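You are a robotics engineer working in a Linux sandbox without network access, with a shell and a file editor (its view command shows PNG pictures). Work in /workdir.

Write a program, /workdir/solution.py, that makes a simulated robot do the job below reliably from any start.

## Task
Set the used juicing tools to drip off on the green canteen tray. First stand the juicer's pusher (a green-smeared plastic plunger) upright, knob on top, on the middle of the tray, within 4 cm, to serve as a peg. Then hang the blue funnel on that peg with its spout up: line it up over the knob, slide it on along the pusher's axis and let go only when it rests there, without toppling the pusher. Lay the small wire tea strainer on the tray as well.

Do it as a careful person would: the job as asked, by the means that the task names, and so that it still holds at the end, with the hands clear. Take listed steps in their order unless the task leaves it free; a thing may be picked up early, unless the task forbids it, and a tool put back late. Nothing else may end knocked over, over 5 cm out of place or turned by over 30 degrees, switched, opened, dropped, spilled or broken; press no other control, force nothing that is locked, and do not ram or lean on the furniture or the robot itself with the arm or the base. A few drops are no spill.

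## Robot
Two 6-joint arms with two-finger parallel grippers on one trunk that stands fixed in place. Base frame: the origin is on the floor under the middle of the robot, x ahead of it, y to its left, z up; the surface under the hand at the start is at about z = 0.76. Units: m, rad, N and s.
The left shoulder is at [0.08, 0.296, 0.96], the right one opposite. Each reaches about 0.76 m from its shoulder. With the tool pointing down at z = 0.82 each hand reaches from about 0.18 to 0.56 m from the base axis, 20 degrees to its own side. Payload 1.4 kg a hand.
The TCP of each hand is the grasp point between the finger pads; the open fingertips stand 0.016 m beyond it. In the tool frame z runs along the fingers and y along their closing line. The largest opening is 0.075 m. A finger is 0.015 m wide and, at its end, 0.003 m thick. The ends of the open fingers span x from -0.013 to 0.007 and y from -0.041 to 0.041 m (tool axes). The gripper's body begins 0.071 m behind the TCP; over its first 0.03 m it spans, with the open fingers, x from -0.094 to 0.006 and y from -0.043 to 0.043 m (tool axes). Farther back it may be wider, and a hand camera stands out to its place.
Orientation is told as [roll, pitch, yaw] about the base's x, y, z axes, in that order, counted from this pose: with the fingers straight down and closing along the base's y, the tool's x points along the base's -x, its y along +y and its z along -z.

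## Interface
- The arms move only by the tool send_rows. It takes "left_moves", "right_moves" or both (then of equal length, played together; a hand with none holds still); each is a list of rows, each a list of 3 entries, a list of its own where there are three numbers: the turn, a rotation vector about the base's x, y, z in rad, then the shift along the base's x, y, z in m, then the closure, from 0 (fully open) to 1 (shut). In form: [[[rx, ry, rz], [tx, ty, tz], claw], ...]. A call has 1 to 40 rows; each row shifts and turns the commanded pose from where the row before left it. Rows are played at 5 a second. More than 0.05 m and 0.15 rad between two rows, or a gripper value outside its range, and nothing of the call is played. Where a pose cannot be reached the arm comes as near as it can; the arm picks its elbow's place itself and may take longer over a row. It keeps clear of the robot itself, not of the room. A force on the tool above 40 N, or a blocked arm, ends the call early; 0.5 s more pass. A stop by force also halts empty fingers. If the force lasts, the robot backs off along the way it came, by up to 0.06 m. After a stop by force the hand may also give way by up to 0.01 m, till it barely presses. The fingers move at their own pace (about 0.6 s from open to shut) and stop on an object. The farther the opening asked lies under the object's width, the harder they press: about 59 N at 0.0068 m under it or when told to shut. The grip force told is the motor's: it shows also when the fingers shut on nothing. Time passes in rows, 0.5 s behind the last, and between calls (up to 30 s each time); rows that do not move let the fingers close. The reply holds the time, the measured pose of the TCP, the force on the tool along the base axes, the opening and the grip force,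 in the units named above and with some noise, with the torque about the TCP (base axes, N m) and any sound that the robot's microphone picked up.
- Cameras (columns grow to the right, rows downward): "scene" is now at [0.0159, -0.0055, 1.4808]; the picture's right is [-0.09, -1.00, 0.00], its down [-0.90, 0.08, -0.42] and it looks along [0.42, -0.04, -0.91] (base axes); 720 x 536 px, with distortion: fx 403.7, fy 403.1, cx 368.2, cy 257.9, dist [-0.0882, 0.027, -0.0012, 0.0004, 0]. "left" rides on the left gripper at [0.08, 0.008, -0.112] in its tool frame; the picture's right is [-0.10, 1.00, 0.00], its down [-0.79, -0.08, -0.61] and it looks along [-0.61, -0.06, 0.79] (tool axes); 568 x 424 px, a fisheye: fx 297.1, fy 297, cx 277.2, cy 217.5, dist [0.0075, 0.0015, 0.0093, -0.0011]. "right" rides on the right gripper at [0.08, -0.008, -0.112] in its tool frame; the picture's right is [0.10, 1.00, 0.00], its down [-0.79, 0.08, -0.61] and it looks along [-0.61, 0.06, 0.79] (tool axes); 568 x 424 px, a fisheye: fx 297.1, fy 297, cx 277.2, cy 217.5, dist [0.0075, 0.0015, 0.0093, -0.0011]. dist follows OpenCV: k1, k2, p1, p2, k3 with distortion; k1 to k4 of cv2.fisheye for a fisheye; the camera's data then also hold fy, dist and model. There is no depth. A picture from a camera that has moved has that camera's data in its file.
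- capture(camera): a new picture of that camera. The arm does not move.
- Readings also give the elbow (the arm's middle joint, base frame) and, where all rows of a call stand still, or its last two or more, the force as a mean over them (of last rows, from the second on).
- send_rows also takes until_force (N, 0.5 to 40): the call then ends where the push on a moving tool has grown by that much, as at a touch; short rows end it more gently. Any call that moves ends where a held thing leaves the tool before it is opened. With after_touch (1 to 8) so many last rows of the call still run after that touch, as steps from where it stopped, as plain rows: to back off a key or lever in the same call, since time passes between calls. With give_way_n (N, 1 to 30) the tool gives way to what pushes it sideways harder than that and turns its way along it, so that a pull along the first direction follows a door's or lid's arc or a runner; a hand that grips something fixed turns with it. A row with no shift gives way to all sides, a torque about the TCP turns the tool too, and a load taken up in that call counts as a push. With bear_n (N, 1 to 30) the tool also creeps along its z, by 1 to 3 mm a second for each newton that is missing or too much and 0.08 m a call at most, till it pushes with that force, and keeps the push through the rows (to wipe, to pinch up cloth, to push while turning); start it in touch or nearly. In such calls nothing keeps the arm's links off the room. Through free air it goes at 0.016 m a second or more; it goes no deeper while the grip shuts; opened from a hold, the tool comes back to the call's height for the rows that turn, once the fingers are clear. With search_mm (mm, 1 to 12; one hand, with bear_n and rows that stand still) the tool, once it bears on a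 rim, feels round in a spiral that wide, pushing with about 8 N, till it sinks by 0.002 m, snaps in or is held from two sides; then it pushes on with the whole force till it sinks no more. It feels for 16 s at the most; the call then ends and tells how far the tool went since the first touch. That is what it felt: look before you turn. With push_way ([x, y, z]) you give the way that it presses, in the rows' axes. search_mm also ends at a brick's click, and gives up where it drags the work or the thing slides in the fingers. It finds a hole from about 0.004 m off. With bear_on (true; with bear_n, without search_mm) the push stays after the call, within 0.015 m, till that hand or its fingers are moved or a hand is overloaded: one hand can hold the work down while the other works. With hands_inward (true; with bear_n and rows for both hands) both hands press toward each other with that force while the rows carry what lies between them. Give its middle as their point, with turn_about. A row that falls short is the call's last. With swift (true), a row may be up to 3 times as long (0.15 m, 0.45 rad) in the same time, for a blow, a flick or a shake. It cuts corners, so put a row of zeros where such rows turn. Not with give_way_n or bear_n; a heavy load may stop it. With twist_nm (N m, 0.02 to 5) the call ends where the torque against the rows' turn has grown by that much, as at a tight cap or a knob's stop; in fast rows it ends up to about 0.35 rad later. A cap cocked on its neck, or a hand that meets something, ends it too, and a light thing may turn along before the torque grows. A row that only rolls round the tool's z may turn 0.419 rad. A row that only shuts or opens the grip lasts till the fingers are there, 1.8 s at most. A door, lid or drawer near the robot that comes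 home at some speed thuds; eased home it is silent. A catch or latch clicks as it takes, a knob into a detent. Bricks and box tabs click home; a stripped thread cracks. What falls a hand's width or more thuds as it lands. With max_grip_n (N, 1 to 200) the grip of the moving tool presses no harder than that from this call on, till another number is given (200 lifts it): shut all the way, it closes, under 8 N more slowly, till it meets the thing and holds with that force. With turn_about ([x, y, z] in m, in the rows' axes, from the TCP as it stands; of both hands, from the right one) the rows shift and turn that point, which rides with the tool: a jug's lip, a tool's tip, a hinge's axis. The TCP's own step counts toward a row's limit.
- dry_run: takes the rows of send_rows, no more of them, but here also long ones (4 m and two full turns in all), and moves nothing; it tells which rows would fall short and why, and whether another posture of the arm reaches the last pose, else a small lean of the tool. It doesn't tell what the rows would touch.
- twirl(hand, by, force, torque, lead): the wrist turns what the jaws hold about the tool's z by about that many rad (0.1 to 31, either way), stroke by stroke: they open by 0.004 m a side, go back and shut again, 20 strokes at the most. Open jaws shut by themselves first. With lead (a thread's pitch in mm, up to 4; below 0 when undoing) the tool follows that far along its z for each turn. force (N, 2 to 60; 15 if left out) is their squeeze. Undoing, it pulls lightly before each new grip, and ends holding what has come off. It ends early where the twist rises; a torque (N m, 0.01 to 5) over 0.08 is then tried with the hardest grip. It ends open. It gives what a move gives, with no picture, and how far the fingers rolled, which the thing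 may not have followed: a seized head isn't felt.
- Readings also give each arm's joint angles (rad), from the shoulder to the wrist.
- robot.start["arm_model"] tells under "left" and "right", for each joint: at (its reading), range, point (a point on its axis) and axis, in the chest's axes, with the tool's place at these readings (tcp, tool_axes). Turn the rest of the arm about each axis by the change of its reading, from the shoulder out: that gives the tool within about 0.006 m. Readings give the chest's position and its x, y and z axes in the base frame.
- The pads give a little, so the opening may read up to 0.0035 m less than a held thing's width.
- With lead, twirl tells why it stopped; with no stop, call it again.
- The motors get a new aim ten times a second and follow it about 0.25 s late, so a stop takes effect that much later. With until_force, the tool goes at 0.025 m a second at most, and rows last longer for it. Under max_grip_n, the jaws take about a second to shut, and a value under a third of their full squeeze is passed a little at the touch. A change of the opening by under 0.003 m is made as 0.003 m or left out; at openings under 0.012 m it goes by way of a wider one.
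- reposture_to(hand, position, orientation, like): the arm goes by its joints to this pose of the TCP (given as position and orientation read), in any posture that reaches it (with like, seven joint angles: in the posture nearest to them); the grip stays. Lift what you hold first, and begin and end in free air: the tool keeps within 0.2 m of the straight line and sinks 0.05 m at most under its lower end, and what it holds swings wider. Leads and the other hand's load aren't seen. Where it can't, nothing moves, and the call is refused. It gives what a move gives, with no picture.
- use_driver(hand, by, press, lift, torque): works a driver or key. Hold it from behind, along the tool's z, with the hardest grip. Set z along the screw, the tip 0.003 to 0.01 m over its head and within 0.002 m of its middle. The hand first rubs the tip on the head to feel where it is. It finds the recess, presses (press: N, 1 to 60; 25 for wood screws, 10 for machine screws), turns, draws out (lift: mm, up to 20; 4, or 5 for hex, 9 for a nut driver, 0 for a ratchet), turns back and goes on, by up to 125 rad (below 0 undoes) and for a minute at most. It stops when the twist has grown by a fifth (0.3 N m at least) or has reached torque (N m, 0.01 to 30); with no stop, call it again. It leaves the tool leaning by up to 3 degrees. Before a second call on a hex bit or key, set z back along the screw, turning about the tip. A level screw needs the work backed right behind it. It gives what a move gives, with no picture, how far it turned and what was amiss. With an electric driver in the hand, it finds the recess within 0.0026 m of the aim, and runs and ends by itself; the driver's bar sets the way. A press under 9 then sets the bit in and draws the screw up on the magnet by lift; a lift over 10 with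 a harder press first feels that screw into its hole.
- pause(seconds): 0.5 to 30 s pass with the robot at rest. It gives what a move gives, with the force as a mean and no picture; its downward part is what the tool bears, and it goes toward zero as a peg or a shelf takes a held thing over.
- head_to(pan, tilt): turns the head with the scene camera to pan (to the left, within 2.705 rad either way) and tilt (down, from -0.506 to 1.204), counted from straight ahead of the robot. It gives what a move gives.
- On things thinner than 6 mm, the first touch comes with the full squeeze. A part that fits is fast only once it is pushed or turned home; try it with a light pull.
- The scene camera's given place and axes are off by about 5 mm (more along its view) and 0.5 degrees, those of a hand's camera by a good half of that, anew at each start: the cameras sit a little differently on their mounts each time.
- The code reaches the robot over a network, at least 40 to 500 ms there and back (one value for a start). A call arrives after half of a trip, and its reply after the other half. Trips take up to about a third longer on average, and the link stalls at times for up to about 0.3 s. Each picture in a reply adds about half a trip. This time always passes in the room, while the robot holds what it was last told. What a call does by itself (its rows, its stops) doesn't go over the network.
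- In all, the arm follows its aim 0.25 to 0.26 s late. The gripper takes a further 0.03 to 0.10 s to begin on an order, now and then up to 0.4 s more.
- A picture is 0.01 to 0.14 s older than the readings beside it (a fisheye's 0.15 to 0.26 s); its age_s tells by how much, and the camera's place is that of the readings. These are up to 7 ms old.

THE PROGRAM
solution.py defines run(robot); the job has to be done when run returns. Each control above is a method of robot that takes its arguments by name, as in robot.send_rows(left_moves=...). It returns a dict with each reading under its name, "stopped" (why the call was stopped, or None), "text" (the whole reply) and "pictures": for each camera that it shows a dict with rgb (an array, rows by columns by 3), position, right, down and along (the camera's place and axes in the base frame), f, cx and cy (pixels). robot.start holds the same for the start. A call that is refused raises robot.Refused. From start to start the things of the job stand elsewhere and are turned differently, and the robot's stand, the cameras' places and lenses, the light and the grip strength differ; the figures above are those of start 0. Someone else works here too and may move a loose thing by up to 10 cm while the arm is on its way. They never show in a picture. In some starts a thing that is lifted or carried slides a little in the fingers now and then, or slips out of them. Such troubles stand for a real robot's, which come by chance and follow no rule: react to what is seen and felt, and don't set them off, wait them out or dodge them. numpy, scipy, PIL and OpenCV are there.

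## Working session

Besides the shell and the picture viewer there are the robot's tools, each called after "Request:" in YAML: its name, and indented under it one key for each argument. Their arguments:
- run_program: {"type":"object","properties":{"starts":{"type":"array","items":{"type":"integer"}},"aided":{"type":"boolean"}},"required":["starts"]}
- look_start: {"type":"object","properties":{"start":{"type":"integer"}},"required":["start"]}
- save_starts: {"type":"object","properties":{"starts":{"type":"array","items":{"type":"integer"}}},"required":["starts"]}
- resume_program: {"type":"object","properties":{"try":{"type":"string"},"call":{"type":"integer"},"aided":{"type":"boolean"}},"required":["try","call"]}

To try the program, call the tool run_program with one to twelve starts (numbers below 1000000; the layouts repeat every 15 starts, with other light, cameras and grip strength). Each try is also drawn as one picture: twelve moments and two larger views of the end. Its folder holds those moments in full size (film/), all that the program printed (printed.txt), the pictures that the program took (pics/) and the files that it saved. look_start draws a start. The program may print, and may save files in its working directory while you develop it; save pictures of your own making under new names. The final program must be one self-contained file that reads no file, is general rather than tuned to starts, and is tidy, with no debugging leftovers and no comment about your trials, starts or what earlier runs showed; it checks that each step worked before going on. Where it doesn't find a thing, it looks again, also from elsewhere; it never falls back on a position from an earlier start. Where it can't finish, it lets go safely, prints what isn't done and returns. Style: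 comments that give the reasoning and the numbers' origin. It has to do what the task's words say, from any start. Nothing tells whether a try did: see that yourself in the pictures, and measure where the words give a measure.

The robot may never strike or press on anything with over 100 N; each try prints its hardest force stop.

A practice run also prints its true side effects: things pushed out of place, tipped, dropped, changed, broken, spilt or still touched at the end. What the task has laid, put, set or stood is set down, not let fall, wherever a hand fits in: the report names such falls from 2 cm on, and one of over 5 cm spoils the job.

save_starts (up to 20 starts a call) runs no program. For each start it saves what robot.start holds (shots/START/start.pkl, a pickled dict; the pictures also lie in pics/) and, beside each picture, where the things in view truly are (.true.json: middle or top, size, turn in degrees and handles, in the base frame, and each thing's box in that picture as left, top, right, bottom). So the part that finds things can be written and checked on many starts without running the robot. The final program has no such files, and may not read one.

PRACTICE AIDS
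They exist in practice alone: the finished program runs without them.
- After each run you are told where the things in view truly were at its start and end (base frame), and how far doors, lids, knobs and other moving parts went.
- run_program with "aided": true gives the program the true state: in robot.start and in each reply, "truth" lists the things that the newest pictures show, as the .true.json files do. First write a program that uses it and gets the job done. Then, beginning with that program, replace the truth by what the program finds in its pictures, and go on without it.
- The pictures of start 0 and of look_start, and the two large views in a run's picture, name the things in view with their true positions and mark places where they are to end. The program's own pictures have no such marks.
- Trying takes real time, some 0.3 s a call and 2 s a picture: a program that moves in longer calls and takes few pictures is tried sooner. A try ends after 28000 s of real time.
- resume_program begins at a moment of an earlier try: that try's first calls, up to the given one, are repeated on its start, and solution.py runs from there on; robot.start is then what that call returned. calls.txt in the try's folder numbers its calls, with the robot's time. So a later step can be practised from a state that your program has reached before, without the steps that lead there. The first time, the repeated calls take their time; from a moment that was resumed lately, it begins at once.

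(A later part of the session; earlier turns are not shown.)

```bash
cd /workdir && cat src/f_scene.py src/e_hand.py
```

```text
# ---------------------------------------------------------------------------------------------
# What is known about the counter

class Scene:
    """The things and the obstacles, in the frame that the head camera sets."""

    def __init__(self, robot, hands):
        self.robot, self.hands = robot, hands
        self.head_error = np.eye(4)
        self.things = {}    # by kind
        self.fallen = set()     # kinds that have slipped out and have not been set down since
        self.boxes = []

    def resting(self, thing):
        """The slack of a thing at rest: level, unless a fall may have left it askew on something."""
        askew = thing.toppled or type(thing) in self.fallen
        return slack(0.01, 0.008 * askew, 6 * askew, 0 if thing.round else 5)

    def other(self, hand):
        return self.hands[hand is self.hands[0]]

    def view(self, owner=None):
        """A new picture from a hand's camera or else the head's, with the robot masked out."""
        if owner:
            view = owner.view()
        else:
            view = View(self.robot.capture(camera="scene")["pictures"]["scene"])
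            view.pose = view.stated @ self.head_error
        return self.prepare(view, owner)

    def prepare(self, view, owner):
        for hand in self.hands:
            if hand is owner:
                hand.mask_gripper(view)
            else:
                view.mask_balls(hand.body() * [1, 1, 1, 1.15])
        view.things = self.things
        return view

    def all_but(self, thing, base=None):
        """The things that are in the way when one is moved to a base.  A peg is not; a rim is."""
        return [other for other in self.things.values()
                if other is not thing and (other is not base or type(base) is Tray)]

    def room(self, hand, thing, base=None):
        """What the hand has to keep clear of with that thing, the other arm included."""
        other = self.other(hand).body()
        boxes = np.stack([other[:, :3] - other[:, 3:], other[:, :3] + other[:, 3:]], 1)
        return Room([*self.boxes, *boxes], self.all_but(thing, base))

    def fence_off(self, head, tray):
        """Mark what the arms keep out of.  The job needs nothing behind the tray, where the cups
        stand, or right of it, where the sealer is.  The juicer is told by its green lid."""
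        x, y = tray.position[:2]
        self.boxes = [[(x + 0.195, -1, 0), (2, y + 0.2, 1.15)],
                      [(x - 0.14, -1, 0), (2, y - 0.24, 1.18)],
                      [(0, 0.56, 0), (2, 2, 2)],                # the partition on the left
                      [(-1, -1, 0), (0.14, 1, 0.86)]]           # the robot's own stand
        lid = largest_patch(Pusher.likeness(head))
        if len(lid):    # the lid's skirt is 0.15 m up; the body is 0.02 m wider, 0.24 m tall
            x, y = head.at_height(lid, COUNTER_Z + 0.15)[:, :2].min(0) - 0.02
            self.boxes.append([(x, y, 0), (x + 0.32, y + 0.22, COUNTER_Z + 0.24)])
            dbg('lid', (np.r_[x, y] + 0.02 - tray.position[:2]).round(3), len(lid))

    def survey(self, kinds):
        """Look for these kinds of things with all three cameras; returns those not found."""
        head, *lookouts = views = [self.view(owner) for owner in (None, *self.hands)]
        trays = [tray for tray in (find_tray(head), self.things.get(Tray)) if tray]
        if not trays:
            return kinds
        tray = self.things[Tray] = max(trays, key=head.match)
        if not self.boxes:
            self.fence_off(head, tray)
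        # The tray's rim, which all cameras see, tells where each of them truly is.
        free = {view: slack(0.01, 0.01, 3, 3) for view in lookouts}
        align([(view, tray) for view in lookouts], free, (45, 45, 20, 8, 8, 4))
        free |= {head: slack(0.005, 0.008, 0.5, 0.5), tray: slack(0.02, 0, 0, 5)}
        align([(view, tray) for view in views], free, (5, 3))
        missing = [kind for kind in kinds if not self.find(kind, views)]
        free = {thing: self.resting(thing) for thing in self.things.values()} | free
        align(list(product(views, self.things.values())), free, (12, 6, 4, 3, 2))
        self.head_error = inv(head.stated) @ head.pose
        for hand, view in zip(self.hands, lookouts):
            hand.adopt(view)
        record('survey', views, self.things.values(), self.hands)
        return missing

    def find(self, kind, views):
        """Confirm the thing where it was last, or else search the counter for it."""
        def weigh(thing):
            pairs = [(view, thing) for view in views]
            align(pairs, {thing: self.resting(thing)}, (10, 5, 3, 2))
            if kind is Strainer:        # the rim fits whichever way the faint handle points
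                thing.pose = max(thing.pose @ np.array(spun(np.eye(4), 3)),
                                 key=lambda pose: sum(view.match(kind(pose)) for view in views))
                align(pairs, {thing: self.resting(thing)}, (5, 3, 2))
            dbg('evidence', kind.name, thing.position.round(3), round(tilt_of(thing.pose) / DEG), round(thing.evidence(views), 2))
            return thing.evidence(views)

        def best_guess(point, rests):
            guesses = [(view, kind(shifted(rest, [*point[:2], COUNTER_Z])))
                       for view in views for rest in rests]
            matches = [slide_onto_edges(view, guess, 12) for view, guess in guesses]
            return guesses[np.argmax(matches)][1]

        thing, funnel = self.things.get(kind), self.things.get(Funnel)
        if kind is Pusher and funnel and funnel.hangs:      # which hides most of it
            thing = Pusher(frame([*funnel.position[:2], COUNTER_Z + Tray.floor]))
            weigh(thing)
        elif thing is None or weigh(thing) < 0.75:          # chance has only one try here
            self.things.pop(kind, None)
            guesses = [best_guess(point, rests) for rests in kind.rests() for point in candidates(
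                views, kind, COUNTER_Z + placed(rests[0], kind.middle)[2], self.boxes)]
            evidence = [weigh(guess) for guess in guesses]
            if max(evidence, default=0) < 1:
                return False
            thing = guesses[np.argmax(evidence)]
        self.things[kind] = thing
        return True

    def watch(self, hand, thing):
        """Measure the hand against the thing that it is about to take; False if that is gone."""
        view = self.view(hand)
        free = {view: slack(0.005, 0.005, 1.5, 1.5), thing: self.resting(thing)}
        align_best(thing, thing.lookalikes(), [(view, thing), (view, self.things[Tray])], free,
                   (36, 12, 6, 4, 3, 2))
        record('watch ' + thing.name, [view], self.things.values(), self.hands)
        dbg('match', round(view.match(thing), 2))
        if view.match(thing) < thing.sure_match:
            return False
        hand.adopt(view)
        return True

    def find_in_hand(self, hand, view):
        """Fit the load in the picture of the hand's camera.  It may have slid in the fingers,
        and a pinch lets it swing about the closing line most easily."""
        load = hand.load
        if not hand.holds:
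            raise Setback(f"the {load.name} has slipped out of the fingers")
        swung = [hand.pose @ frame(axes=turn([0, swing * DEG, 0])) @ inv(hand.grip)
                 for swing in sorted(range(-48, 49, 8), key=abs)]
        for slides in ([0], [0.012, 0.024, 0.036]):     # the long search only if need be
            align_best(load, [shifted(pose, -slide * UP) for slide in slides for pose in swung],
                       [(view, load)], {load: pinched(load, hand.pose)}, (24, 12, 6, 4, 3, 2))
            dbg('in hand', round(view.match(load), 2), 'width', hand.opening, 'slid', (step_between(inv(hand.grip), inv(hand.pose) @ load.pose)[3:] / DEG).round(0), (1000 * (placed(inv(hand.pose) @ load.pose, hand.grip[:3, 3]))).round(0))
            if view.match(load) > 0.75 * load.sure_match:   # from so near, small faults show
                return hand.adopt(view)
        load.pose = hand.pose @ inv(hand.grip)
        raise Setback(f"the {load.name} does not sit in the fingers as it should")

    def follow(self, hand, base):
        """Measure the load in the hand, and both against the tray and what it is to rest on."""
        load, tray, other = hand.load, self.things[Tray], self.other(hand)
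        own, head, witness = views = [self.view(owner) for owner in (hand, None, other)]
        self.find_in_hand(hand, own)
        free = {own: slack(0.008, 0.008, 1.5, 1.5), witness: slack(0.004, 0.004, 1, 1)}
        if load.wires:
            # Wire is too faint from afar, so the hand's camera has to find its own place.  The
            # arm's error may have changed by 0.025 m on the way, which is much from so near.
            marks = [(own, self.things[kind]) for kind in (Tray, Funnel) if kind in self.things]
            align_best(own, around(own.pose, 0.015), [*marks, (witness, tray)], free,
                       (45, 30, 18, 8, 4))
            load.pose = own.pose @ inv(hand.mount) @ inv(hand.grip)
        else:   # the base joins in later: a wide search would go astray on the half hidden peg
            align([(view, thing) for view in views for thing in (tray, load)],
                  free | {load: carried(load)}, (30, 18, 8))
        things = {load: carried(load), tray: slack(0.005, 0, 0, 1), base: slack(0.002, 0, 0, 1)}
        align([(view, thing) for view in views for thing in things], free | things, (5, 3, 2))
        hand.adopt(own)
        other.adopt(witness)
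        record('follow ' + load.name, views, self.things.values(), self.hands)
        if max(view.match(base) for view in views) < 0.3:       # more than chance edges give
            raise Setback(f"the {base.name} is not where it was")


# ---------------------------------------------------------------------------------------------
# The hands

class Hand:
    """One arm with its gripper and camera.

    The true pose is some millimetres and degrees off the reading.  That error is measured with
    the hand's camera and holds for poses nearby.  The reading in turn trails the aim, so the aim
    is corrected till the reading is right.
    """

    def __init__(self, robot, side):
        self.robot, self.side, self.arm = robot, side, Arm(robot.start, side)
        self.note(robot.start)
        self.aim, self.claw = self.reading, 0.0
        self.error = np.eye(4)
        camera = View(robot.start["pictures"][side]).stated
        self.mount = self.stated_mount = inv(self.reading) @ camera
        self.load = None    # what it holds
        self.grip = None    # the tool's pose in the frame of what it holds
        self.width = None   # of what it holds, at the grip

    @property
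    def pose(self):
        return self.reading @ self.error

    @property
    def holds(self):
        return self.load is not None and self.opening > self.width / 2

    def note(self, reply):
        axes = Rotation.from_euler("xyz", reply[self.side + "_orientation"]).as_matrix()
        self.reading = frame(reply[self.side + "_position"], axes @ tool_axes(0, 0))
        self.opening = reply[self.side + "_grip_width"]
        self.force = norm(reply[self.side + "_ft_force"])

    def send(self, aims):
        """One row to each aim, then two at rest, so that a picture taken next is not stale."""
        aims = self.arm.within_reach(np.array([*aims, aims[-1], aims[-1]]))
        while aims:
            batch, aims = aims[:40], aims[40:]
            steps = map(step_between, [self.aim, *batch], batch)
            rows = [[step[3:].tolist(), step[:3].tolist(), self.claw] for step in steps]
            try:
                reply = self.robot.send_rows(**{self.side + "_moves": rows})
            except self.robot.Refused as refusal:
                raise Setback(f"a move of the {self.side} arm was refused: {refusal}") from None
            self.note(reply)
            self.aim = self.reading if reply["stopped"] else batch[-1]
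            if self.load:
                self.load.pose = self.pose @ inv(self.grip)
            if reply["stopped"]:
                raise Setback(f"the {self.side} arm was stopped: {reply['stopped']}")

    def go(self, route):
        """Through the poses of the route at 0.125 m/s, aiming high by what a load makes it sag."""
        aims, sag = [self.aim], 0.006 * UP * bool(self.load)
        for pose in route:
            aims += line_between(aims[-1], shifted(pose @ inv(self.error), sag), 0.025)
        self.send(aims[1:])

    def nudge(self, shift, rotation=(0, 0, 0)):
        """Move the aim at 0.05 m/s; the lead that it has on the tool stays."""
        self.send(line_between(self.aim, stepped(self.aim, np.r_[shift, rotation]), 0.01))

    def settle(self, pose, within):
        """Close in on the pose.  Friction holds the joints back, so it takes a few steps."""
        for _ in range(6):
            miss = step_between(self.pose, pose)
            if max(norm(miss[:3]), 0.1 * norm(miss[3:])) < within:
                return
            self.nudge(miss[:3], miss[3:])
            lead = step_between(self.reading, self.aim)[:3]
            # Friction and weight account for up to 0.03 m and 20 N at full reach.
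            if norm(lead) > 0.04 or self.force > 25:
                self.nudge(-lead)
                raise Setback(f"something holds the {self.side} hand back")

    def lower(self, drop, doubt):
        """Lower the load till it rests, which should be after drop, give or take doubt (m).

        The force reading is too rough for things this light.  But once the load rests, the tool
        stays behind its aim by 2 mm more with every step of 2 mm.  The joints also stick and
        slip by some 3 mm, so a touch that comes too early has to show twice as clearly.
        """
        expected, lags = self.pose[2, 3] - drop, []
        self.nudge(-max(drop - doubt, 0) * UP)
        for _ in range(15 + round(doubt / 0.001)):
            lags.append(self.reading[2, 3] - self.aim[2, 3])
            steps = 3 if self.pose[2, 3] < expected + 0.007 else 6
            if len(lags) > steps and lags[-1] > max(lags[:-steps]) + 0.0015 * steps:
                dbg('lowered', round(1000 * (self.pose[2, 3] - expected), 1), 'after', len(lags))
                self.nudge(0.001 * steps * UP)      # take the push off; the load stays down
                return True
            self.nudge(-0.002 * UP)
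        return False

    def set_opening(self, opening):
        self.claw = float(np.clip(1 - opening / FULL_OPENING, 0, 1))
        self.send([self.aim])

    def withdraw(self):
        """Up and back along the fingers, which takes them off a knob, a spout or a handle."""
        self.nudge((backed_off(self.pose, 0.05, 0.04) - self.pose)[:3, 3])

    def balls(self, poses, opening, carried=np.zeros((0, 4))):
        """Arm, gripper and the balls carried (tool frame) at the poses, and the arm's leeway."""
        poses = np.asarray(poses)
        links, leeway = self.arm.links(poses @ inv(self.error))
        own = np.r_[hand_balls(opening), carried]
        centres = own[:, :3] @ np.swapaxes(poses[:, :3, :3], 1, 2) + poses[:, None, :3, 3]
        own = np.dstack([centres, np.broadcast_to(own[:, 3], centres.shape[:2])])
        return np.concatenate([links, own], 1), leeway

    def body(self):
        return self.balls([self.pose], self.opening)[0][0]

    def clearance(self, poses, opening, room):
        """For each pose the least of the gaps and of the arm's leeway.  The counter's height is
        known well, so 5 mm over it are as good as 30 mm from anything else."""
        balls, leeway = self.balls(poses, opening)
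        over_counter = (balls[..., 2] - balls[..., 3]).min(1) - COUNTER_Z
        gaps = (room.gaps(balls[..., :3]) - balls[..., 3]).min(1)
        return np.min([gaps, leeway, 6 * over_counter], axis=0)

    def view(self):
        view = View(self.robot.capture(camera=self.side)["pictures"][self.side])
        self.reading = view.stated @ inv(self.stated_mount)
        view.pose = self.pose @ self.mount
        return view

    def mask_gripper(self, view):
        view.mask_fingers(Fingers(self.pose, self.opening))
        body = placed(self.pose, grid([-0.09, 0.008], [-0.055, 0, 0.055], [-0.06, -0.1]))
        cv2.fillConvexPoly(view.usable, cv2.convexHull(view.project(body).astype(np.int32)), 0)

    def calibrate(self):
        """The camera sits some 3 mm off its stated place; the fingers in its picture tell how.
        They are so near that this shifts them by 10 pixels, hence the starts all around."""
        view = self.view()
        fingers = Fingers(self.pose, self.opening)
        align_best(view, around(view.pose, 0.005) + around(view.pose, 0.01), [(view, fingers)],
                   {view: slack(0.004, 0.004, 0.3, 0.3)}, (8, 8, 5, 3, 2))
        self.mount = inv(self.pose) @ view.pose

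    def adopt(self, view):
        """Take over what a fit has found out about the camera's pose and that of the load."""
        self.error = inv(self.reading) @ view.pose @ inv(self.mount)
        if self.load:
            self.grip = inv(self.load.pose) @ self.pose
```

```bash
cd /workdir && cat src/a_geometry.py src/b_things.py
```

```text
"""Set the juicing tools to drip off: pusher on the tray, funnel on the pusher, strainer beside.

The program goes round one loop: look at the counter, then do the first step that is still open.
So every step is checked by the next look, and a thing that was moved or has fallen is simply
found again.

The arms' readings are millimetres and degrees off, and there is no depth picture.  So shapes of
the things are fitted to the edges in the pictures, which places hand, load and goal against one
another.  Only the last millimetres down are done by touch.
"""
from collections import namedtuple
from contextlib import suppress
from functools import cached_property
from itertools import product

import cv2
import numpy as np
from numpy.linalg import inv, norm
from scipy.linalg import block_diag
from scipy.spatial import cKDTree
from scipy.spatial.transform import Rotation

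COUNTER_Z = 0.76        # the height of the counter, as given
FULL_OPENING = 0.075    # of the gripper, as given
UP = np.array([0.0, 0.0, 1.0])
DEG = np.pi / 180


class Setback(Exception):
    """A step did not work out: the program looks at the counter anew and goes on from there."""


# ---------------------------------------------------------------------------------------------
# Poses are 4 x 4 matrices in the base frame; a step is a shift and a rotation vector (6 numbers)

def turn(vector):
    return cv2.Rodrigues(np.asarray(vector, float))[0]


def frame(position=(0, 0, 0), axes=np.eye(3)):
    pose = np.eye(4)
    pose[:3, :3], pose[:3, 3] = axes, position
    return pose


def placed(pose, points):
    return np.asarray(points) @ pose[:3, :3].T + pose[:3, 3]


def stepped(pose, step):
    return frame(pose[:3, 3] + step[:3], turn(step[3:]) @ pose[:3, :3])


def shifted(pose, shift):
    return frame(pose[:3, 3] + shift, pose[:3, :3])


def step_between(a, b):
    turned = Rotation.from_matrix(b[:3, :3] @ a[:3, :3].T).as_rotvec()
    return np.r_[b[:3, 3] - a[:3, 3], turned]


def line_between(a, b, pace):
    """Poses from just after a up to b, at most pace (m) and 4 * pace (rad) apart."""
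    step = step_between(a, b)
    count = int(max(norm(step[:3]), norm(step[3:]) / 4) / pace) + 1
    return [stepped(a, step * (i + 1) / count) for i in range(count)]


def spun(pose, spacing):
    """The pose turned all round the vertical through the origin, spacing degrees apart."""
    return [frame(axes=turn(angle * DEG * UP)) @ pose for angle in range(0, 360, spacing)]


def around(pose, distance):
    """The pose, and the same shifted either way along each axis."""
    return [shifted(pose, distance * way) for way in [0, *np.eye(3), *-np.eye(3)]]


def tilt_of(pose):
    return np.arccos(np.clip(pose[2, 2], -1, 1))


def tool_axes(heading, lean):
    """Fingers down, then swung out by lean towards heading; they close along a level line."""
    return turn(heading * UP) @ turn([0, -lean, 0]) @ np.diag([-1.0, 1.0, -1.0])


def sampled(corners, spacing):
    """Points along a polyline, with its direction at each."""
    corners = np.asarray(corners, float)
    lengths = norm(np.diff(corners, axis=0), axis=1)
    marks = np.r_[0, np.cumsum(lengths)]
    count = max(1, round(marks[-1] / spacing))
    along = (np.arange(count) + 0.5) * marks[-1] / count
    leg = np.searchsorted(marks, along) - 1
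    ways = (corners[leg + 1] - corners[leg]) / lengths[leg, None]
    return corners[leg] + ways * (along - marks[leg])[:, None], ways


def ring(radius, z, count=48):
    angles = np.linspace(0, 2 * np.pi, count + 1)
    return np.c_[radius * np.cos(angles), radius * np.sin(angles), np.full(count + 1, z)]


def gaps_to_boxes(points, boxes):
    """For each point the distance to the nearest of the upright boxes (two corners each)."""
    points = points[..., None, :]
    outside = np.maximum(boxes[:, 0] - points, points - boxes[:, 1])
    return norm(np.maximum(outside, 0), axis=-1).min(-1)


def grid(*axes):
    return np.stack(np.meshgrid(*axes, indexing="ij"), -1).reshape(-1, len(axes))


# ---------------------------------------------------------------------------------------------
# The things.  Their measures come from outlines fitted to close views of them.

class Thing:
    """A rigid shape with a pose.  At rest its z is upright and its origin on the counter."""
    tint = None         # direction in Lab colour in which it differs from all around it, if any
    wires = ()          # half the widths of its wires; none where the contour is a plain edge
    # Limits for View.match.  Chance edges reach the first, but only the thing itself the second.
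    least_match, sure_match = 0.0, 0.0
    lift = 0.042        # takes it over the tray's rim (0.022 m) with the arm's error to spare
    round = False       # whether it looks the same when it is turned round the vertical
    toppled = False
    spins = [np.eye(4)]     # the turns that leave its shape as it is

    def __init__(self, pose):
        self.pose = pose

    @property
    def position(self):
        return self.pose[:3, 3]

    def at(self, pose):
        """A thing like it in another pose."""
        return type(self)(pose)

    def cloud(self):
        """Points all over its surface (base frame)."""
        return placed(self.pose, self.skin)

    def lookalikes(self):
        """Its pose, and those that a fit might take for it."""
        return [self.pose]

    def suits(self, grip, width):
        """Whether the fingers can close to this width there with nothing else of it in the way:
        nothing wider between them, and nothing as far back as the gripper's body or camera."""
        x, y, z = placed(inv(grip), self.skin).T
        between = (z < 0.018) & (x < 0.01) & (x > 0.8 * z - 0.018)      # see Fingers
        return (np.abs(y[between]).max() < width / 2 + 0.003
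                and (z > np.where(x < 0.01, -0.065, -0.085)).all())


class Turned(Thing):
    """A solid of revolution, given by its profile: (radius, height) from the foot up."""
    least_match, sure_match = 0.3, 0.49
    spins = spun(np.eye(4), 10)

    @property
    def toppled(self):
        return tilt_of(self.pose) > 30 * DEG

    @property
    def round(self):
        return not self.toppled

    @cached_property
    def skin(self):
        return np.concatenate([ring(r, z, 4 + int(600 * r))
                               for r, z in [*sampled(self.profile, 0.01)[0], *self.profile]])

    @classmethod
    def rests(cls):
        """The ways it can rest on a level top, with its middle over the origin: standing, or
        lying on the two widest parts of its profile."""
        (r1, z1), (r2, z2) = cls.profile[cls.lies_on]
        axes = turn([0, np.pi / 2 - np.arctan2(r2 - r1, z2 - z1), 0])
        origin = -np.r_[(axes @ cls.middle)[:2], (axes @ [r1, 0, z1])[2]]
        return [[np.eye(4)], spun(frame(origin, axes), 15)]

    def grips(self, place):
        """The ways to take it to such a place: widths, each with a family of tool poses that
        differ by a turn round the axis.

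        Upright, it is held at the first site, from which the fingers can leave upwards.  Taking
        it slantwise lets the hand's camera see its foot.  Lying, it is taken any way that works.
        """
        sites = self.sites if self.at(place).toppled else self.sites[:1]
        ways = (product(sites, range(35, 76, 5), [0]) if self.round else
                product(sites, range(35, 146, 10), [0, np.pi]))
        grips = [(width, frame(height * UP, tool_axes(0, lean * DEG))
                  @ frame(-short * UP, turn(roll * UP)))
                 for (height, width, short), lean, roll in ways]
        return [(width, self.spins @ grip) for width, grip in grips if self.suits(grip, width)]

    def evidence(self, views):
        """Above 1 if it is there.  One of the three cameras may see nothing of it."""
        return np.mean(sorted(view.match(self) for view in views)[1:]) / self.sure_match

    def radius_at(self, height):
        r, z = self.profile.T
        return np.interp(height, z + 1e-9 * np.arange(len(z)), r, left=0, right=0)

    def contour(self, eye, spacing):
        """Visible points where the surface turns away from the eye, and tangents (own frame).

        The tangents run counter-clockwise round the shape as the eye sees it.
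        """
        r, z = self.profile.T
        rise, run = np.diff(z), np.diff(r)
        distance, bearing = np.hypot(*eye[:2]), np.arctan2(eye[1], eye[0])
        # Band i faces the eye where swing[i] * cos(angle from the bearing) + level[i] > 0.
        swing, level = rise * distance, -run * (eye[2] - z[:-1]) - rise * r[:-1]
        parts = []
        for i in range(len(rise)):
            if abs(level[i]) < abs(swing[i]):
                points, ways = sampled(self.profile[i:i + 2], spacing)
                for side in (1, -1):
                    angle = bearing + side * np.arccos(-level[i] / swing[i])
                    plane = np.array([[np.cos(angle), np.sin(angle), 0], UP])
                    parts.append((points @ plane, side * ways @ plane))
            if i > 0 and run[i - 1] * rise[i] > rise[i - 1] * run[i]:       # a convex edge
                points, ways = sampled(ring(r[i], z[i]), spacing)
                cosine = np.cos(np.arctan2(points[:, 1], points[:, 0]) - bearing)
                below, above = (swing[k] * cosine + level[k] > 0 for k in (i - 1, i))
                ways = ways * np.where(above, 1, -1)[:, None]
                parts.append((points[below != above], ways[below != above]))
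        points, ways = map(np.concatenate, zip(*parts))
        hidden = self.hides(points, eye)
        return points[~hidden], ways[~hidden]

    def hides(self, points, eye):
        """For each point, whether the solid lies between it and the eye (own frame)."""
        sight = (eye - points) / norm(eye - points, axis=1)[:, None]
        # Probe the 0.18 m of each line of sight that are nearest to the solid.
        first = np.maximum(((self.middle - points) * sight).sum(1) - 0.09, 0.003)
        depths = first[:, None] + np.arange(0, 0.18, 0.003)
        ahead = points[:, None] + sight[:, None] * depths[..., None]
        return (norm(ahead[..., :2], axis=2) < self.radius_at(ahead[..., 2]) - 3e-4).any(1)


class Pusher(Turned):
    name = "pusher"
    # Tapered body, flange, the knob's stem and its cap.
    profile = np.array([(0, 0), (22, 0), (23, 1.5), (25.5, 108.5), (35, 108.5), (35, 116.5),
                        (13.7, 121.5), (13.7, 136.6), (16.2, 142), (16.2, 144.5), (13.6, 146),
                        (0, 146)]) / 1000
    lies_on = [2, 4]    # corners of the profile: foot and flange
    middle = np.array([0, 0, 0.085])
    size = 0.028        # half the width of its patch of colour
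    # Where to grip: the height, the width there, and how far the TCP stops short of the axis.
    # A shallow grip lets the hand roll to the side without a fingertip meeting the counter.
    sites = [(0.14, 0.031, 0), (0.065, 0.049, 0), (0.065, 0.049, 0.008), (0.02, 0.047, 0.008)]

    @staticmethod
    def likeness(view):
        return view.colour(55, 105, 0.12)       # yellowish green


class Funnel(Turned):
    name = "funnel"
    # Rim, cone and spout.
    profile = np.array([(0, 0), (57.5, 0), (57.5, 5), (8.4, 71.4), (5.8, 125), (0, 125)]) / 1000
    lies_on = [2, 4]    # the rim and the spout's end
    middle = np.array([0, 0, 0.025])
    size = 0.055
    tint = np.float32([0, 0.3, -0.95])
    sites = [(0.093, 0.016, 0), (0.093, 0.016, 0.006)]          # low on the spout
    seat = 0.0875       # how far above the pusher's foot the rim is when the cone meets the knob

    @cached_property
    def skin(self):
        tab = ring(0.076, 0.002)[:-1]       # a small tab on the rim, which may point anywhere
        return np.r_[super().skin, tab[placed(self.pose, tab)[:, 2] > COUNTER_Z]]

    @classmethod
    def rests(cls):
        return super().rests() + [[frame((Tray.floor + cls.seat) * UP)]]

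    @property
    def lift(self):
        return 0.09 if self.hangs else super().lift     # the knob reaches 0.06 m into it

    @property
    def hangs(self):
        """Nothing but the peg can hold it up in the air."""
        return self.round and self.position[2] > COUNTER_Z + 0.8 * self.seat

    @staticmethod
    def likeness(view):
        return view.colour(200, 245, 0.3)       # blue


class Strainer(Thing):
    """The origin is under the bowl and the handle slopes down along x to the counter."""
    name = "strainer"
    middle = np.array([0, 0, 0.03])
    size = 0.034
    wires = (0.0012, 0.0022)                # handle and rim
    least_match, sure_match = 0.14, 0.35    # steel wire shows faintly on a steel counter
    lift = 0.07                             # if it swings in the fingers, the bowl drops 0.04 m
    plane = frame([0, 0, 0.0346], turn([0, 13.5 * DEG, 0]))     # of the rim and the handle
    bend = ring(1, 0, 12)[:7, [1, 0, 2]]                        # half a circle, bulging along x
    handle = np.r_[[(35, 9.8, 0), (55, 6.1, 0)], 7.9 * bend + (131.3, 0, 0),
                   [(55, -6.1, 0), (35, -9.8, 0)]] / 1000
    hook = (-7.1 * bend - (38.6, 0, 2.2)) / 1000

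    @cached_property
    def skin(self):
        bowl = [ring(0.034 * np.cos(a), -0.034 * np.sin(a), 12) for a in (0.4, 0.8, 1.2, 1.5)]
        return np.r_[self.contour(None, 0.01)[0], placed(self.plane, np.concatenate(bowl))]

    @classmethod
    def rests(cls):
        return [spun(np.eye(4), 8)]

    def grips(self, place):
        """From above, across the handle's two wires.  Next to the bowl the handle is 19 mm clear
        of the counter; farther out it can be taken only if it lies on something."""
        points = placed(self.plane, grid([0.068, 0.09, 0.115], [0], [0])) + 0.004 * UP
        return [(0.016, [frame(point, tool_axes(heading, lean * DEG))])
                for point, heading, lean in product(points, (0, np.pi), range(-10, 31, 10))]

    def lookalikes(self):
        """Turned by 8 degrees, one wire of the handle lies where the other did."""
        return [self.pose @ frame(axes=turn(angle * DEG * UP)) for angle in (0, 8, -8)]

    def evidence(self, views):
        """Above 1 if it is there.  From afar the wire is faint, so the mesh counts too."""
        mesh = placed(self.pose @ self.plane, np.r_[ring(0.01, -0.01, 8), ring(0.022, -0.008, 16)])
        beside = placed(self.pose @ self.plane, ring(0.05, -0.012, 24))
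        return sum(view.match(self) + view.likeness_at(Strainer, mesh).mean()
                   - view.likeness_at(Strainer, beside).mean() for view in views) / 1.15

    def contour(self, eye, spacing):
        lines = [sampled(line, spacing) for line in (ring(0.0338, 0), self.handle, self.hook)]
        points, ways = map(np.concatenate, zip(*lines))
        return placed(self.plane, points), ways @ self.plane[:3, :3].T

    @staticmethod
    def likeness(view):
        """The mesh glitters: its brightness changes from pixel to pixel in every direction."""
        weakest = np.sqrt(np.maximum(cv2.cornerMinEigenVal(view.lab[..., 0].copy(), 5, 3), 0))
        return weakest / (weakest + 0.5) * (view.hsv[..., 1] < 0.3)


class Tray(Thing):
    """The origin is under its middle and its long sides run along y."""
    name = "tray"
    least_match, sure_match = 0.1, 0.3      # the arms hide much of its rim
    tint = np.float32([0, -0.8, 0.6])
    floor = 0.004                           # its thickness
    half = np.array([0.16, 0.215])          # half the outer measures
    half_floor = np.array([0.13, 0.185])    # ... and those of the flat floor

    def __init__(self, pose):
        super().__init__(pose)
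        arc = ring(0.052, 0.0193, 40)
        corners = [arc[10 * i:10 * i + 11] + np.r_[(self.half - 0.052) * signs, 0]
                   for i, signs in enumerate([(1, 1), (-1, 1), (-1, -1), (1, -1)])]
        self.rim = np.concatenate(corners + [corners[0][:1]])
        self.skin = sampled(self.rim + 0.003 * UP, 0.01)[0]

    def contour(self, eye, spacing):
        return sampled(self.rim, 2 * spacing)

    def margin(self, points):
        """How far the points lie inside the flat floor (the least; below 0 if outside)."""
        return (self.half_floor - np.abs(placed(inv(self.pose), points)[..., :2])).min((-1, -2))

    @staticmethod
    def likeness(view):
        return view.colour(103, 160, 0.2)       # a bluer green than the pusher's


class Fingers(Thing):
    """The edges of the fingers that the hand's own camera sees, in the tool frame."""
    back = np.array([(8.4, 1.7, 10.7), (8.3, 6.5, -15.3), (8.8, 21.2, -52)]) / 1000
    pad = np.array([(-2.8, -0.3, 13.6), (-16.4, -0.2, -1), (-42.5, 1.1, -33)]) / 1000

    def __init__(self, pose, opening):
        super().__init__(pose)
        self.edges = [[(edge + [0, opening / 2, 0]) * [1, side, 1]
                       for edge in (self.back, self.pad)] for side in (1, -1)]

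    def contour(self, eye, spacing):
        lines = [sampled(edge, spacing) for finger in self.edges for edge in finger]
        return tuple(map(np.concatenate, zip(*lines)))
```

```bash
cd /workdir && cat src/c_seeing.py src/d_planning.py
```

```text
# ---------------------------------------------------------------------------------------------
# Seeing: the contours of the shapes are fitted to the edges in the pictures

class View:
    """One picture, with the camera's pose as far as it is known."""

    def __init__(self, picture):
        axes = np.array([picture["right"], picture["down"], picture["along"]], float).T
        self.pose = self.stated = frame(picture["position"], Rotation.from_matrix(axes).as_matrix())
        self.things = {}    # those that may hide one another
        self.likenesses = {}
        self.lens = np.array([[picture["f"], 0, picture["cx"]],
                              [0, picture["fy"], picture["cy"]], [0, 0, 1]], float)
        self.dist = np.array(picture["dist"], float)
        self.fisheye = picture["model"] == "fisheye"
        # Steel and robot are grey, so the nearly grey pixels give the camera's colour cast.
        rgb = picture["rgb"].astype(np.float32) / 255
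        top, low = rgb.max(2), rgb.min(2)
        grey = rgb[(low > 0.75 * top) & (top > 0.15) & (top < 0.9)]
        if len(grey):
            rgb = np.clip(rgb / np.median(grey / grey.mean(1, keepdims=True), axis=0), 0, 1)
        rgb = cv2.GaussianBlur(rgb, (0, 0), 0.6)
        self.hsv = cv2.cvtColor(rgb, cv2.COLOR_RGB2HSV)
        # Lightness counts less than colour: reflections change it most.
        self.lab = cv2.cvtColor(rgb, cv2.COLOR_RGB2Lab) * np.float32([0.6, 1, 1])
        self.usable = cv2.erode((top > 0).astype(np.uint8), np.ones((5, 5)), borderValue=0)

    @property
    def position(self):
        return self.pose[:3, 3]

    def colour(self, low_hue, high_hue, saturation):
        h, s, v = cv2.split(self.hsv)
        return np.float32((h > low_hue) & (h < high_hue) & (s > saturation) & (v > 0.12))

    def likeness_at(self, kind, points):
        """How much the picture looks like this kind of thing at the points, from 0 to 1."""
        if kind not in self.likenesses:
            self.likenesses[kind] = kind.likeness(self) * self.usable
        return read(self.likenesses[kind], self.project(np.array(points, ndmin=3)),
                    cv2.BORDER_CONSTANT)

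    def project(self, points):
        x, y, z = np.moveaxis((points - self.position) @ self.pose[:3, :3], -1, 0)
        k = self.dist
        if self.fisheye:
            radius = np.hypot(x, y) + 1e-12
            angle = np.arctan2(radius, z)
            scale = angle * np.polyval([*k[::-1], 1], np.minimum(angle, 1.4) ** 2) / radius
            u, v = x * scale, y * scale
        else:
            x, y = x / np.maximum(z, 1e-3), y / np.maximum(z, 1e-3)
            square = x * x + y * y
            scale = np.polyval([k[4], k[1], k[0], 1], np.minimum(square, 2))
            u = x * scale + 2 * k[2] * x * y + k[3] * (square + 2 * x * x)
            v = y * scale + 2 * k[3] * x * y + k[2] * (square + 2 * y * y)
        return np.stack([u, v], -1) * self.lens[[0, 1], [0, 1]] + self.lens[:2, 2]

    def rays(self, pixels):
        undistort = cv2.fisheye.undistortPoints if self.fisheye else cv2.undistortPoints
        flat = undistort(np.reshape(pixels, (-1, 1, 2)).astype(float), self.lens, self.dist)
        rays = np.c_[flat[:, 0], np.ones(len(flat))] @ self.pose[:3, :3].T
        return rays / norm(rays, axis=1)[:, None]

    def at_height(self, pixels, z):
        rays = self.rays(pixels)
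        return self.position + rays * ((z - self.position[2]) / rays[:, 2:])

    def mask_fingers(self, fingers):
        """Leave out what the fingers hide, with a margin of 4 pixels."""
        for edges in fingers.edges:
            corners = self.project(placed(fingers.pose, np.concatenate(edges)))
            hull = cv2.convexHull(corners.round().astype(np.int32))
            cv2.fillConvexPoly(self.usable, hull, 0)
            cv2.polylines(self.usable, [hull], True, 0, 8)

    def mask_balls(self, balls):
        """Leave out what these balls hide."""
        for ball in balls:
            way = ball[:3] - self.position
            if way @ self.pose[:3, 2] > 1.5 * ball[3]:
                across = np.linalg.svd(way[None])[2][1:]
                rim = self.project(ball[:3] + ring(ball[3], 0, 12)[:, :2] @ across)
                cv2.fillConvexPoly(self.usable, rim.round().astype(np.int32), 0)

    def outline(self, thing):
        """The thing's contour in view: points (own frame), pixels, outward normals (picture)."""
        metres_per_pixel = norm(thing.position - self.position) / self.lens[0, 0]
        eye = placed(inv(thing.pose), self.position)
        points, ways = thing.contour(eye, np.clip(2.5 * metres_per_pixel, 0.002, 0.004))
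        pixels = self.project(placed(thing.pose, points))
        ways = self.project(placed(thing.pose, points + 1e-4 * ways)) - pixels
        normals = np.c_[-ways[:, 1], ways[:, 0]] / (norm(ways, axis=1)[:, None] + 1e-12)
        seen = read(self.usable, pixels[None], cv2.BORDER_CONSTANT)[0] > 0
        for solid in self.things.values():
            if isinstance(solid, Turned) and solid is not thing:
                back = inv(solid.pose)
                seen &= ~solid.hides(placed(back @ thing.pose, points), placed(back, self.position))
        return points[seen], pixels[seen], normals[seen]

    def contrast(self, thing, pixels, normals):
        """How strongly the picture shows a contour of the thing across the normals there."""
        def fall(inner, outer):
            change = (read(self.lab, pixels + inner * normals)
                      - read(self.lab, pixels + outer * normals))
            return norm(change, axis=-1) if thing.tint is None else change @ thing.tint

        if thing.wires:     # a wire is brighter or darker than both its sides
            scale = self.lens[0, 0] / norm(thing.position - self.position)
            return np.max([fall(0, -half) + fall(0, half) - fall(-half, half)
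                           for half in 1 + scale * np.array(thing.wires)], axis=0) / 2
        return np.maximum(fall(-0.6, 0.6), 0)

    def best_shift(self, thing, span):
        """The shift (pixels, up to span) that lays the contour best on the picture, and the
        match there: 0 for no edge at all, towards 1 for a sharp one all along."""
        _, pixels, normals = self.outline(thing)
        if len(pixels) == 0:
            return np.zeros(2), 0.0
        steps = 1.5 * np.arange(-(span // 1.5), span // 1.5 + 1)
        shifts, stride = grid(steps, steps), 1 + len(pixels) // 150
        moved, normals = pixels[::stride] + shifts[:, None], normals[::stride]
        # An edge that crosses the contour is no evidence for it.
        strength = np.maximum(self.contrast(thing, moved, normals)
                              - self.contrast(Thing, moved, normals[:, ::-1] * [1, -1]), 0)
        match = (strength / (strength + 2)).sum(1) / max(len(normals), 30)
        best = np.argmax(match * (1 - 0.15 * (norm(shifts, axis=1) / (span + 1)) ** 2))
        return shifts[best], match[best]

    def match(self, thing):
        return self.best_shift(thing, 0)[1]

    def find_edges(self, thing, reach):
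        """For each contour point the best edge within reach (pixels), and a weight for it.

        Over a long reach single points go astray, so the contour is first shifted as a whole.
        """
        points, pixels, normals = self.outline(thing)
        if len(points) == 0:
            return points, pixels, normals, np.zeros(0)
        belief = 1
        if reach > 8:
            shift, match = self.best_shift(thing, reach)
            pixels, reach, belief = pixels + shift, reach // 4 + 1, match > thing.least_match
        offsets = np.arange(-reach - 0.5, reach + 0.6, 0.5)
        across = pixels + offsets[:, None, None] * normals
        along = normals[:, ::-1] * [1, -1]
        strength = np.mean([self.contrast(thing, across + k * along, normals)
                            for k in (-1.5, 0, 1.5)], axis=0)
        before, here, after = strength[:-2], strength[1:-1], strength[2:]
        weight = belief * here / (here + 3) * ((here > before) & (here >= after))
        best = (weight * np.exp(-0.7 * (offsets[1:-1, None] / reach) ** 2)).argmax(0)
        pick = best, np.arange(len(points))
        summit = 0.25 * (before - after) / np.minimum(before - 2 * here + after, -1e-6)
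        offset = offsets[best + 1] + np.clip(summit[pick], -0.25, 0.25)
        return points, pixels + offset[:, None] * normals, normals, weight[pick]


def read(image, pixels, border=cv2.BORDER_REPLICATE):
    return cv2.remap(image, pixels.astype(np.float32), None, cv2.INTER_LINEAR, borderMode=border)


def slack(shift, height, tilt, spin):
    """How far a pose may be off: level, in height (m), in tilt and round the vertical (deg).
    It is kept as the stiffness of a spring that holds the pose."""
    return np.diag(np.maximum([shift, shift, height, *np.array([tilt, tilt, spin]) * DEG], 1e-5) ** -2)


def carried(thing):
    return slack(0.008, 0.008, 4, 0 if thing.round else 4)


def pinched(thing, tool):
    """The slack of a thing between the pads, which can slide and swing only along them."""
    axes = tool[:3, :3].T
    lever = np.cross(np.eye(3), thing.position - tool[:3, 3])
    at_tool = np.block([[axes, axes @ lever], [0 * axes, axes]])
    return at_tool.T @ np.diag(np.r_[0.004, 0.001, 0.004, 2 * DEG, 4 * DEG, 2 * DEG] ** -2) @ at_tool


def align(pairs, free, reaches=(7, 5, 3, 3, 2)):
    """Correct the poses of the views and things in free (each with its slack) by least squares,
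    so that for every (view, thing) of pairs the contour lies on the edges."""
    column = {body: slice(6 * i, 6 * i + 6) for i, body in enumerate(free)}
    expected = {body: body.pose for body in free}
    stiffness = block_diag(*free.values())
    for reach in reaches:
        matches = [(view, thing, *view.find_edges(thing, reach)) for view, thing in pairs]
        for _ in range(3):
            normal = stiffness.copy()
            pull = stiffness @ np.concatenate([step_between(b.pose, expected[b]) for b in free])
            for view, thing, points, edges, normals, weight in matches:
                world = placed(thing.pose, points)
                probes = view.project(world + 1e-5 * np.eye(4, 3)[:, None])
                across = ((probes - edges) * normals).sum(2)
                miss, slope = across[3], (across[:3] - across[3]).T / 1e-5
                jacobian = np.zeros((len(points), len(pull)))
                for body, sign in ((thing, 1), (view, -1)):
                    if body in free:
                        moment = np.cross(world - body.position, slope)
                        jacobian[:, column[body]] = sign * np.c_[slope, moment]
                # Edges far from the contour belong to something else (Cauchy weights).
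                trust = weight ** 2 / (1 + (3 * miss / reach) ** 2)
                normal += jacobian.T @ (jacobian * trust[:, None])
                pull -= jacobian.T @ (trust * miss)
            change = np.linalg.solve(normal, pull)
            for body in free:
                body.pose = stepped(body.pose, change[column[body]])


def align_best(body, starts, pairs, free, reaches):
    """Align from each of these poses of one body, and keep the outcome that matches best.
    The first is the expected one, which wins unless another is clearly better."""
    before, outcomes = {each: each.pose for each in free}, []
    for start in starts:
        for each, pose in (before | {body: start}).items():
            each.pose = pose
        align(pairs, free, reaches)
        outcomes.append((sum(view.match(thing) for view, thing in pairs) - 0.04 * bool(outcomes),
                         {each: each.pose for each in free}))
    for each, pose in max(outcomes, key=lambda outcome: outcome[0])[1].items():
        each.pose = pose


def slide_onto_edges(view, thing, span):
    """Shift the thing level to where its contour fits the picture best; returns the match."""
    shift, match = view.best_shift(thing, span)
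    middle = placed(thing.pose, thing.middle)
    thing.pose = shifted(thing.pose, view.at_height(view.project(middle) + shift, middle[2])[0]
                         - middle)
    return match


def largest_patch(mask):
    """The pixels of the largest connected patch of a mask, small gaps closed."""
    mask = cv2.morphologyEx(mask.astype(np.uint8), cv2.MORPH_OPEN, np.ones((3, 3)))
    mask = cv2.morphologyEx(mask, cv2.MORPH_CLOSE, np.ones((5, 5)))
    count, labels, stats, _ = cv2.connectedComponentsWithStats(mask)
    if count < 2:
        return np.zeros((0, 2))
    return np.argwhere(labels == 1 + stats[1:, cv2.CC_STAT_AREA].argmax())[:, ::-1]


def find_tray(view):
    pixels = largest_patch(Tray.likeness(view))
    if len(pixels) < 3000:      # the tray covers some 25000 pixels of the head camera's picture
        return None
    points = view.at_height(pixels, COUNTER_Z + 0.02)
    middle, sides, angle = cv2.minAreaRect(points[:, :2].astype(np.float32))
    heading = ((angle + 90 * (sides[0] > sides[1]) + 90) % 180 - 90) * DEG
    tray = Tray(frame([*middle, COUNTER_Z], turn(heading * UP)))
    align([(view, tray)], {tray: slack(0.05, 0, 0, 10)}, (30, 30, 15, 8, 8, 4, 3))
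    return tray if view.match(tray) > tray.sure_match else None


def candidates(views, kind, height, boxes):
    """The places within the arms' reach where the views show most of this kind of thing's look.

    Each picture is spread out on a level plane at the height of the thing's middle.  There the
    thing lies at the same place in all of them, while taller and lower things do not.  Places
    deep in the boxes are left out.
    """
    cell = 0.004
    xs, ys = np.arange(0.14, 0.86, cell), np.arange(-0.45, 0.6, cell)
    points = grid(xs, ys, [height]).reshape(len(xs), len(ys), 3)
    plan = sum(view.likeness_at(kind, points) for view in views)
    blob = (cv2.GaussianBlur(plan, (0, 0), 0.6 * kind.size / cell)
            - cv2.GaussianBlur(plan, (0, 0), 1.4 * kind.size / cell))
    peaks = (blob == cv2.dilate(blob, np.ones((9, 9)))) & (blob > 0.05)
    points = points[peaks][np.argsort(-blob[peaks])]
    cores = np.array(boxes) + [[0.05, 0.05, 0], [-0.05, -0.05, 0]]
    return points[gaps_to_boxes(points, cores) > 0][:6]


# ---------------------------------------------------------------------------------------------
# Planning: which poses the arm reaches, and how near it comes to other things

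def hand_balls(opening):
    """The gripper as balls (x, y, z, radius) in the tool frame, after its given measures."""
    balls = [(0.088, 0, -0.12, 0.026), (0.05, 0, -0.125, 0.016), (0.02, 0, -0.13, 0.016),  # camera
             (-0.044, 0, -0.125, 0.042), (-0.044, 0, -0.167, 0.042)]                    # motors
    for side in (1, -1):
        balls += [(x, side * 0.025, -0.092, 0.026) for x in (-0.07, -0.044, -0.018)]
        finger = [(-0.002, 0.002, 0.012, 0.004), (-0.008, 0.002, 0.003, 0.006),
                  (0.004, 0.002, 0.009, 0.005), (0.002, 0.003, -0.005, 0.007),
                  (-0.016, 0.003, -0.009, 0.007), (-0.001, 0.005, -0.022, 0.01),
                  (-0.025, 0.003, -0.024, 0.01), (-0.008, 0.009, -0.048, 0.017),
                  (-0.04, 0.006, -0.05, 0.017)]
        balls += [(x, side * (y + opening / 2), z, r) for x, y, z, r in finger]
    return np.array(balls)


def opening_for(width):
    """The fingers come in with 14 mm to spare on either side, or 10 mm round a thick body."""
    return min(width + 0.028, 0.069)


def backed_off(poses, up, back):
    """The tool's poses moved up and back, though never across the fingers: what lies between
    them when they are open stays untouched."""
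    poses = np.array(poses)
    across, along = poses[..., :3, 1], poses[..., :3, 2]
    way = np.multiply.outer(up, UP) - back * along * [1, 1, 0]
    poses[..., :3, 3] += way - across * (way * across).sum(-1, keepdims=True)
    return poses


class Arm:
    """Joint 1 turns an upright plane and joints 2 to 4 swing in it.  The axes of joints 5 and 6
    meet in the wrist, which lies in that plane too, so a pose gives the posture directly."""
    # With less reach to spare the elbow is nearly straight (under 0.43 rad).  Then the joints'
    # friction reads as a large force, and the arm no longer follows its aim.
    least_spare = 0.012

    def __init__(self, start, side):
        model, chest = start["arm_model"][side], np.array(start["chest position"])
        real = [0, 1, 3, 4, 5, 6]       # the third of the seven joints is a dummy
        points, axis = np.array(model["point"])[real] + chest, np.array(model["axis"][6])
        tool = frame(model["tcp"] + chest, np.transpose(model["tool_axes"]))
        wrist = points[5] + axis * ((points[4] - points[5]) @ axis)
        self.base = np.r_[points[0, :2], points[1, 2]]
        self.lengths = norm(np.diff([self.base, *points[1:4], wrist], axis=0), axis=1)
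        self.wrist = placed(inv(tool), wrist)
        ranges, at = np.array(model["range"])[real[1:]], np.array(model["at"])[real[1:]]
        self.half_ranges = np.diff(ranges)[:, 0] / 2
        self.centres = self.posture(tool[None])[1][0] + ranges.mean(1) - at
        self.centres[3:] = 0            # the wrist's joints turn equally far either way

    def posture(self, poses):
        """Shoulder, elbow, joint 4 and wrist; the angles of joints 2 to 6; the reach to spare."""
        offset, upper, fore, neck = self.lengths
        x, _, z, wrist = np.moveaxis(poses[:, :3] @ frame(self.wrist), -1, 0)
        out = (wrist - self.base) * [1, 1, 0]
        out /= norm(out, axis=1)[:, None]

        def way(dip):
            return out * np.cos(dip)[:, None] - UP * np.sin(dip)[:, None]

        def dip_of(vector):
            return np.arctan2(-vector[:, 2], (vector * out).sum(1))

        shoulder, knuckle = self.base + offset * out, wrist - neck * way(dip_of(z))
        span = norm(knuckle - shoulder, axis=1)
        bend = np.arccos(np.clip((span ** 2 - upper ** 2 - fore ** 2) / (2 * upper * fore), -1, 1))
        dip = dip_of(knuckle - shoulder) - np.arctan2(fore * np.sin(bend),
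                                                      upper + fore * np.cos(bend))
        swing = np.arcsin(np.clip(np.cross(out, z)[:, 2], -1, 1))
        roll = np.arccos(np.clip((x * way(dip_of(z) + np.pi / 2)).sum(1), -1, 1))
        return (np.stack([shoulder, shoulder + upper * way(dip), knuckle, wrist], 1),
                np.c_[dip, bend, dip_of(z) - dip - bend, swing, roll], upper + fore - span)

    def within_reach(self, poses):
        """The poses, drawn in towards the shoulder where they would stretch the elbow."""
        joints, _, spare = self.posture(poses)
        inward = joints[:, 0] - joints[:, 2]
        shifts = inward * (np.maximum(self.least_spare - spare, 0) / norm(inward, axis=1))[:, None]
        return [shifted(pose, shift) for pose, shift in zip(poses, shifts)]

    def links(self, poses):
        """The links as balls, and the leeway to the arm's limits, scaled to compare with gaps:
        0.05 m of reach or 0.3 rad of a joint is as good as a gap of 0.03 m."""
        joints, angles, spare = self.posture(poses)
        free = (self.half_ranges - np.abs(angles - self.centres)).min(1)
        shares = np.array([0.25, 0.5, 0.75, 1])[:, None, None]
        centres = joints[:, None, :-1] + shares * np.diff(joints, axis=1)[:, None]
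        centres = centres.reshape(len(poses), -1, 3)
        radii = np.full((*centres.shape[:2], 1), 0.045)     # the links are under 0.09 m thick
        return np.dstack([centres, radii]), np.minimum(0.6 * (spare - self.least_spare), 0.1 * free)


class Room:
    """What has to be kept clear of: upright boxes and the surfaces of things."""

    def __init__(self, boxes, things):
        self.boxes = np.array(boxes)
        self.tree = cKDTree(np.concatenate([thing.cloud() for thing in things]))

    def gaps(self, points):
        """For each point the gap to the nearest obstacle but the counter."""
        to_things = self.tree.query(points, distance_upper_bound=0.12)[0]
        return np.minimum(gaps_to_boxes(points, self.boxes), to_things)


def find_route(start, goal, passable, carrying):
    """The cheapest way start - via - via - goal whose legs are all passable, or None.

    The vias lie above the ends or nearer to the robot.  There the tool keeps its orientation, or
    leans farther out, or points ahead, from where the wrist turns either way within its range.
    Height costs much while a thing is carried: the lower it is, the less it can fall.
    """
    def cost(a, b):
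        way, turning = (b - a)[..., :3, 3], norm((b - a)[..., :3, :3], axis=(-2, -1))
        height = np.maximum((a + b)[..., 2, 3] / 2 - min(start[2, 3], goal[2, 3]), 0)
        return (norm(way, axis=-1) + 0.07 * turning
                + 20 * carrying * height * norm(way[..., :2], axis=-1))

    def vias(end):
        level = np.cross(end[:3, 2] - 0.1 * end[:3, 0], UP)
        leaned = turn(20 * DEG * level / norm(level)) @ end[:3, :3]
        shifts = grid([0, -0.05, -0.11], [0, 0.05, -0.05], [0, 0.03, 0.07, 0.12, 0.17])
        poses = [frame(end[:3, 3] + shift, axes) for shift in shifts
                 for axes in (end[:3, :3], leaned, tool_axes(0, 25 * DEG))]
        return np.reshape([pose for pose in poses if passable(end, pose)], (-1, 4, 4))

    if passable(start, goal) and not carrying:
        return [goal]
    firsts, lasts = vias(start), vias(goal)
    costs = cost(start, firsts)[:, None] + cost(firsts[:, None], lasts) + cost(lasts, goal)
    for i, j in zip(*np.unravel_index(np.argsort(costs, axis=None), costs.shape)):
        if passable(firsts[i], lasts[j]):
            return [firsts[i], lasts[j], goal]
    return None
```

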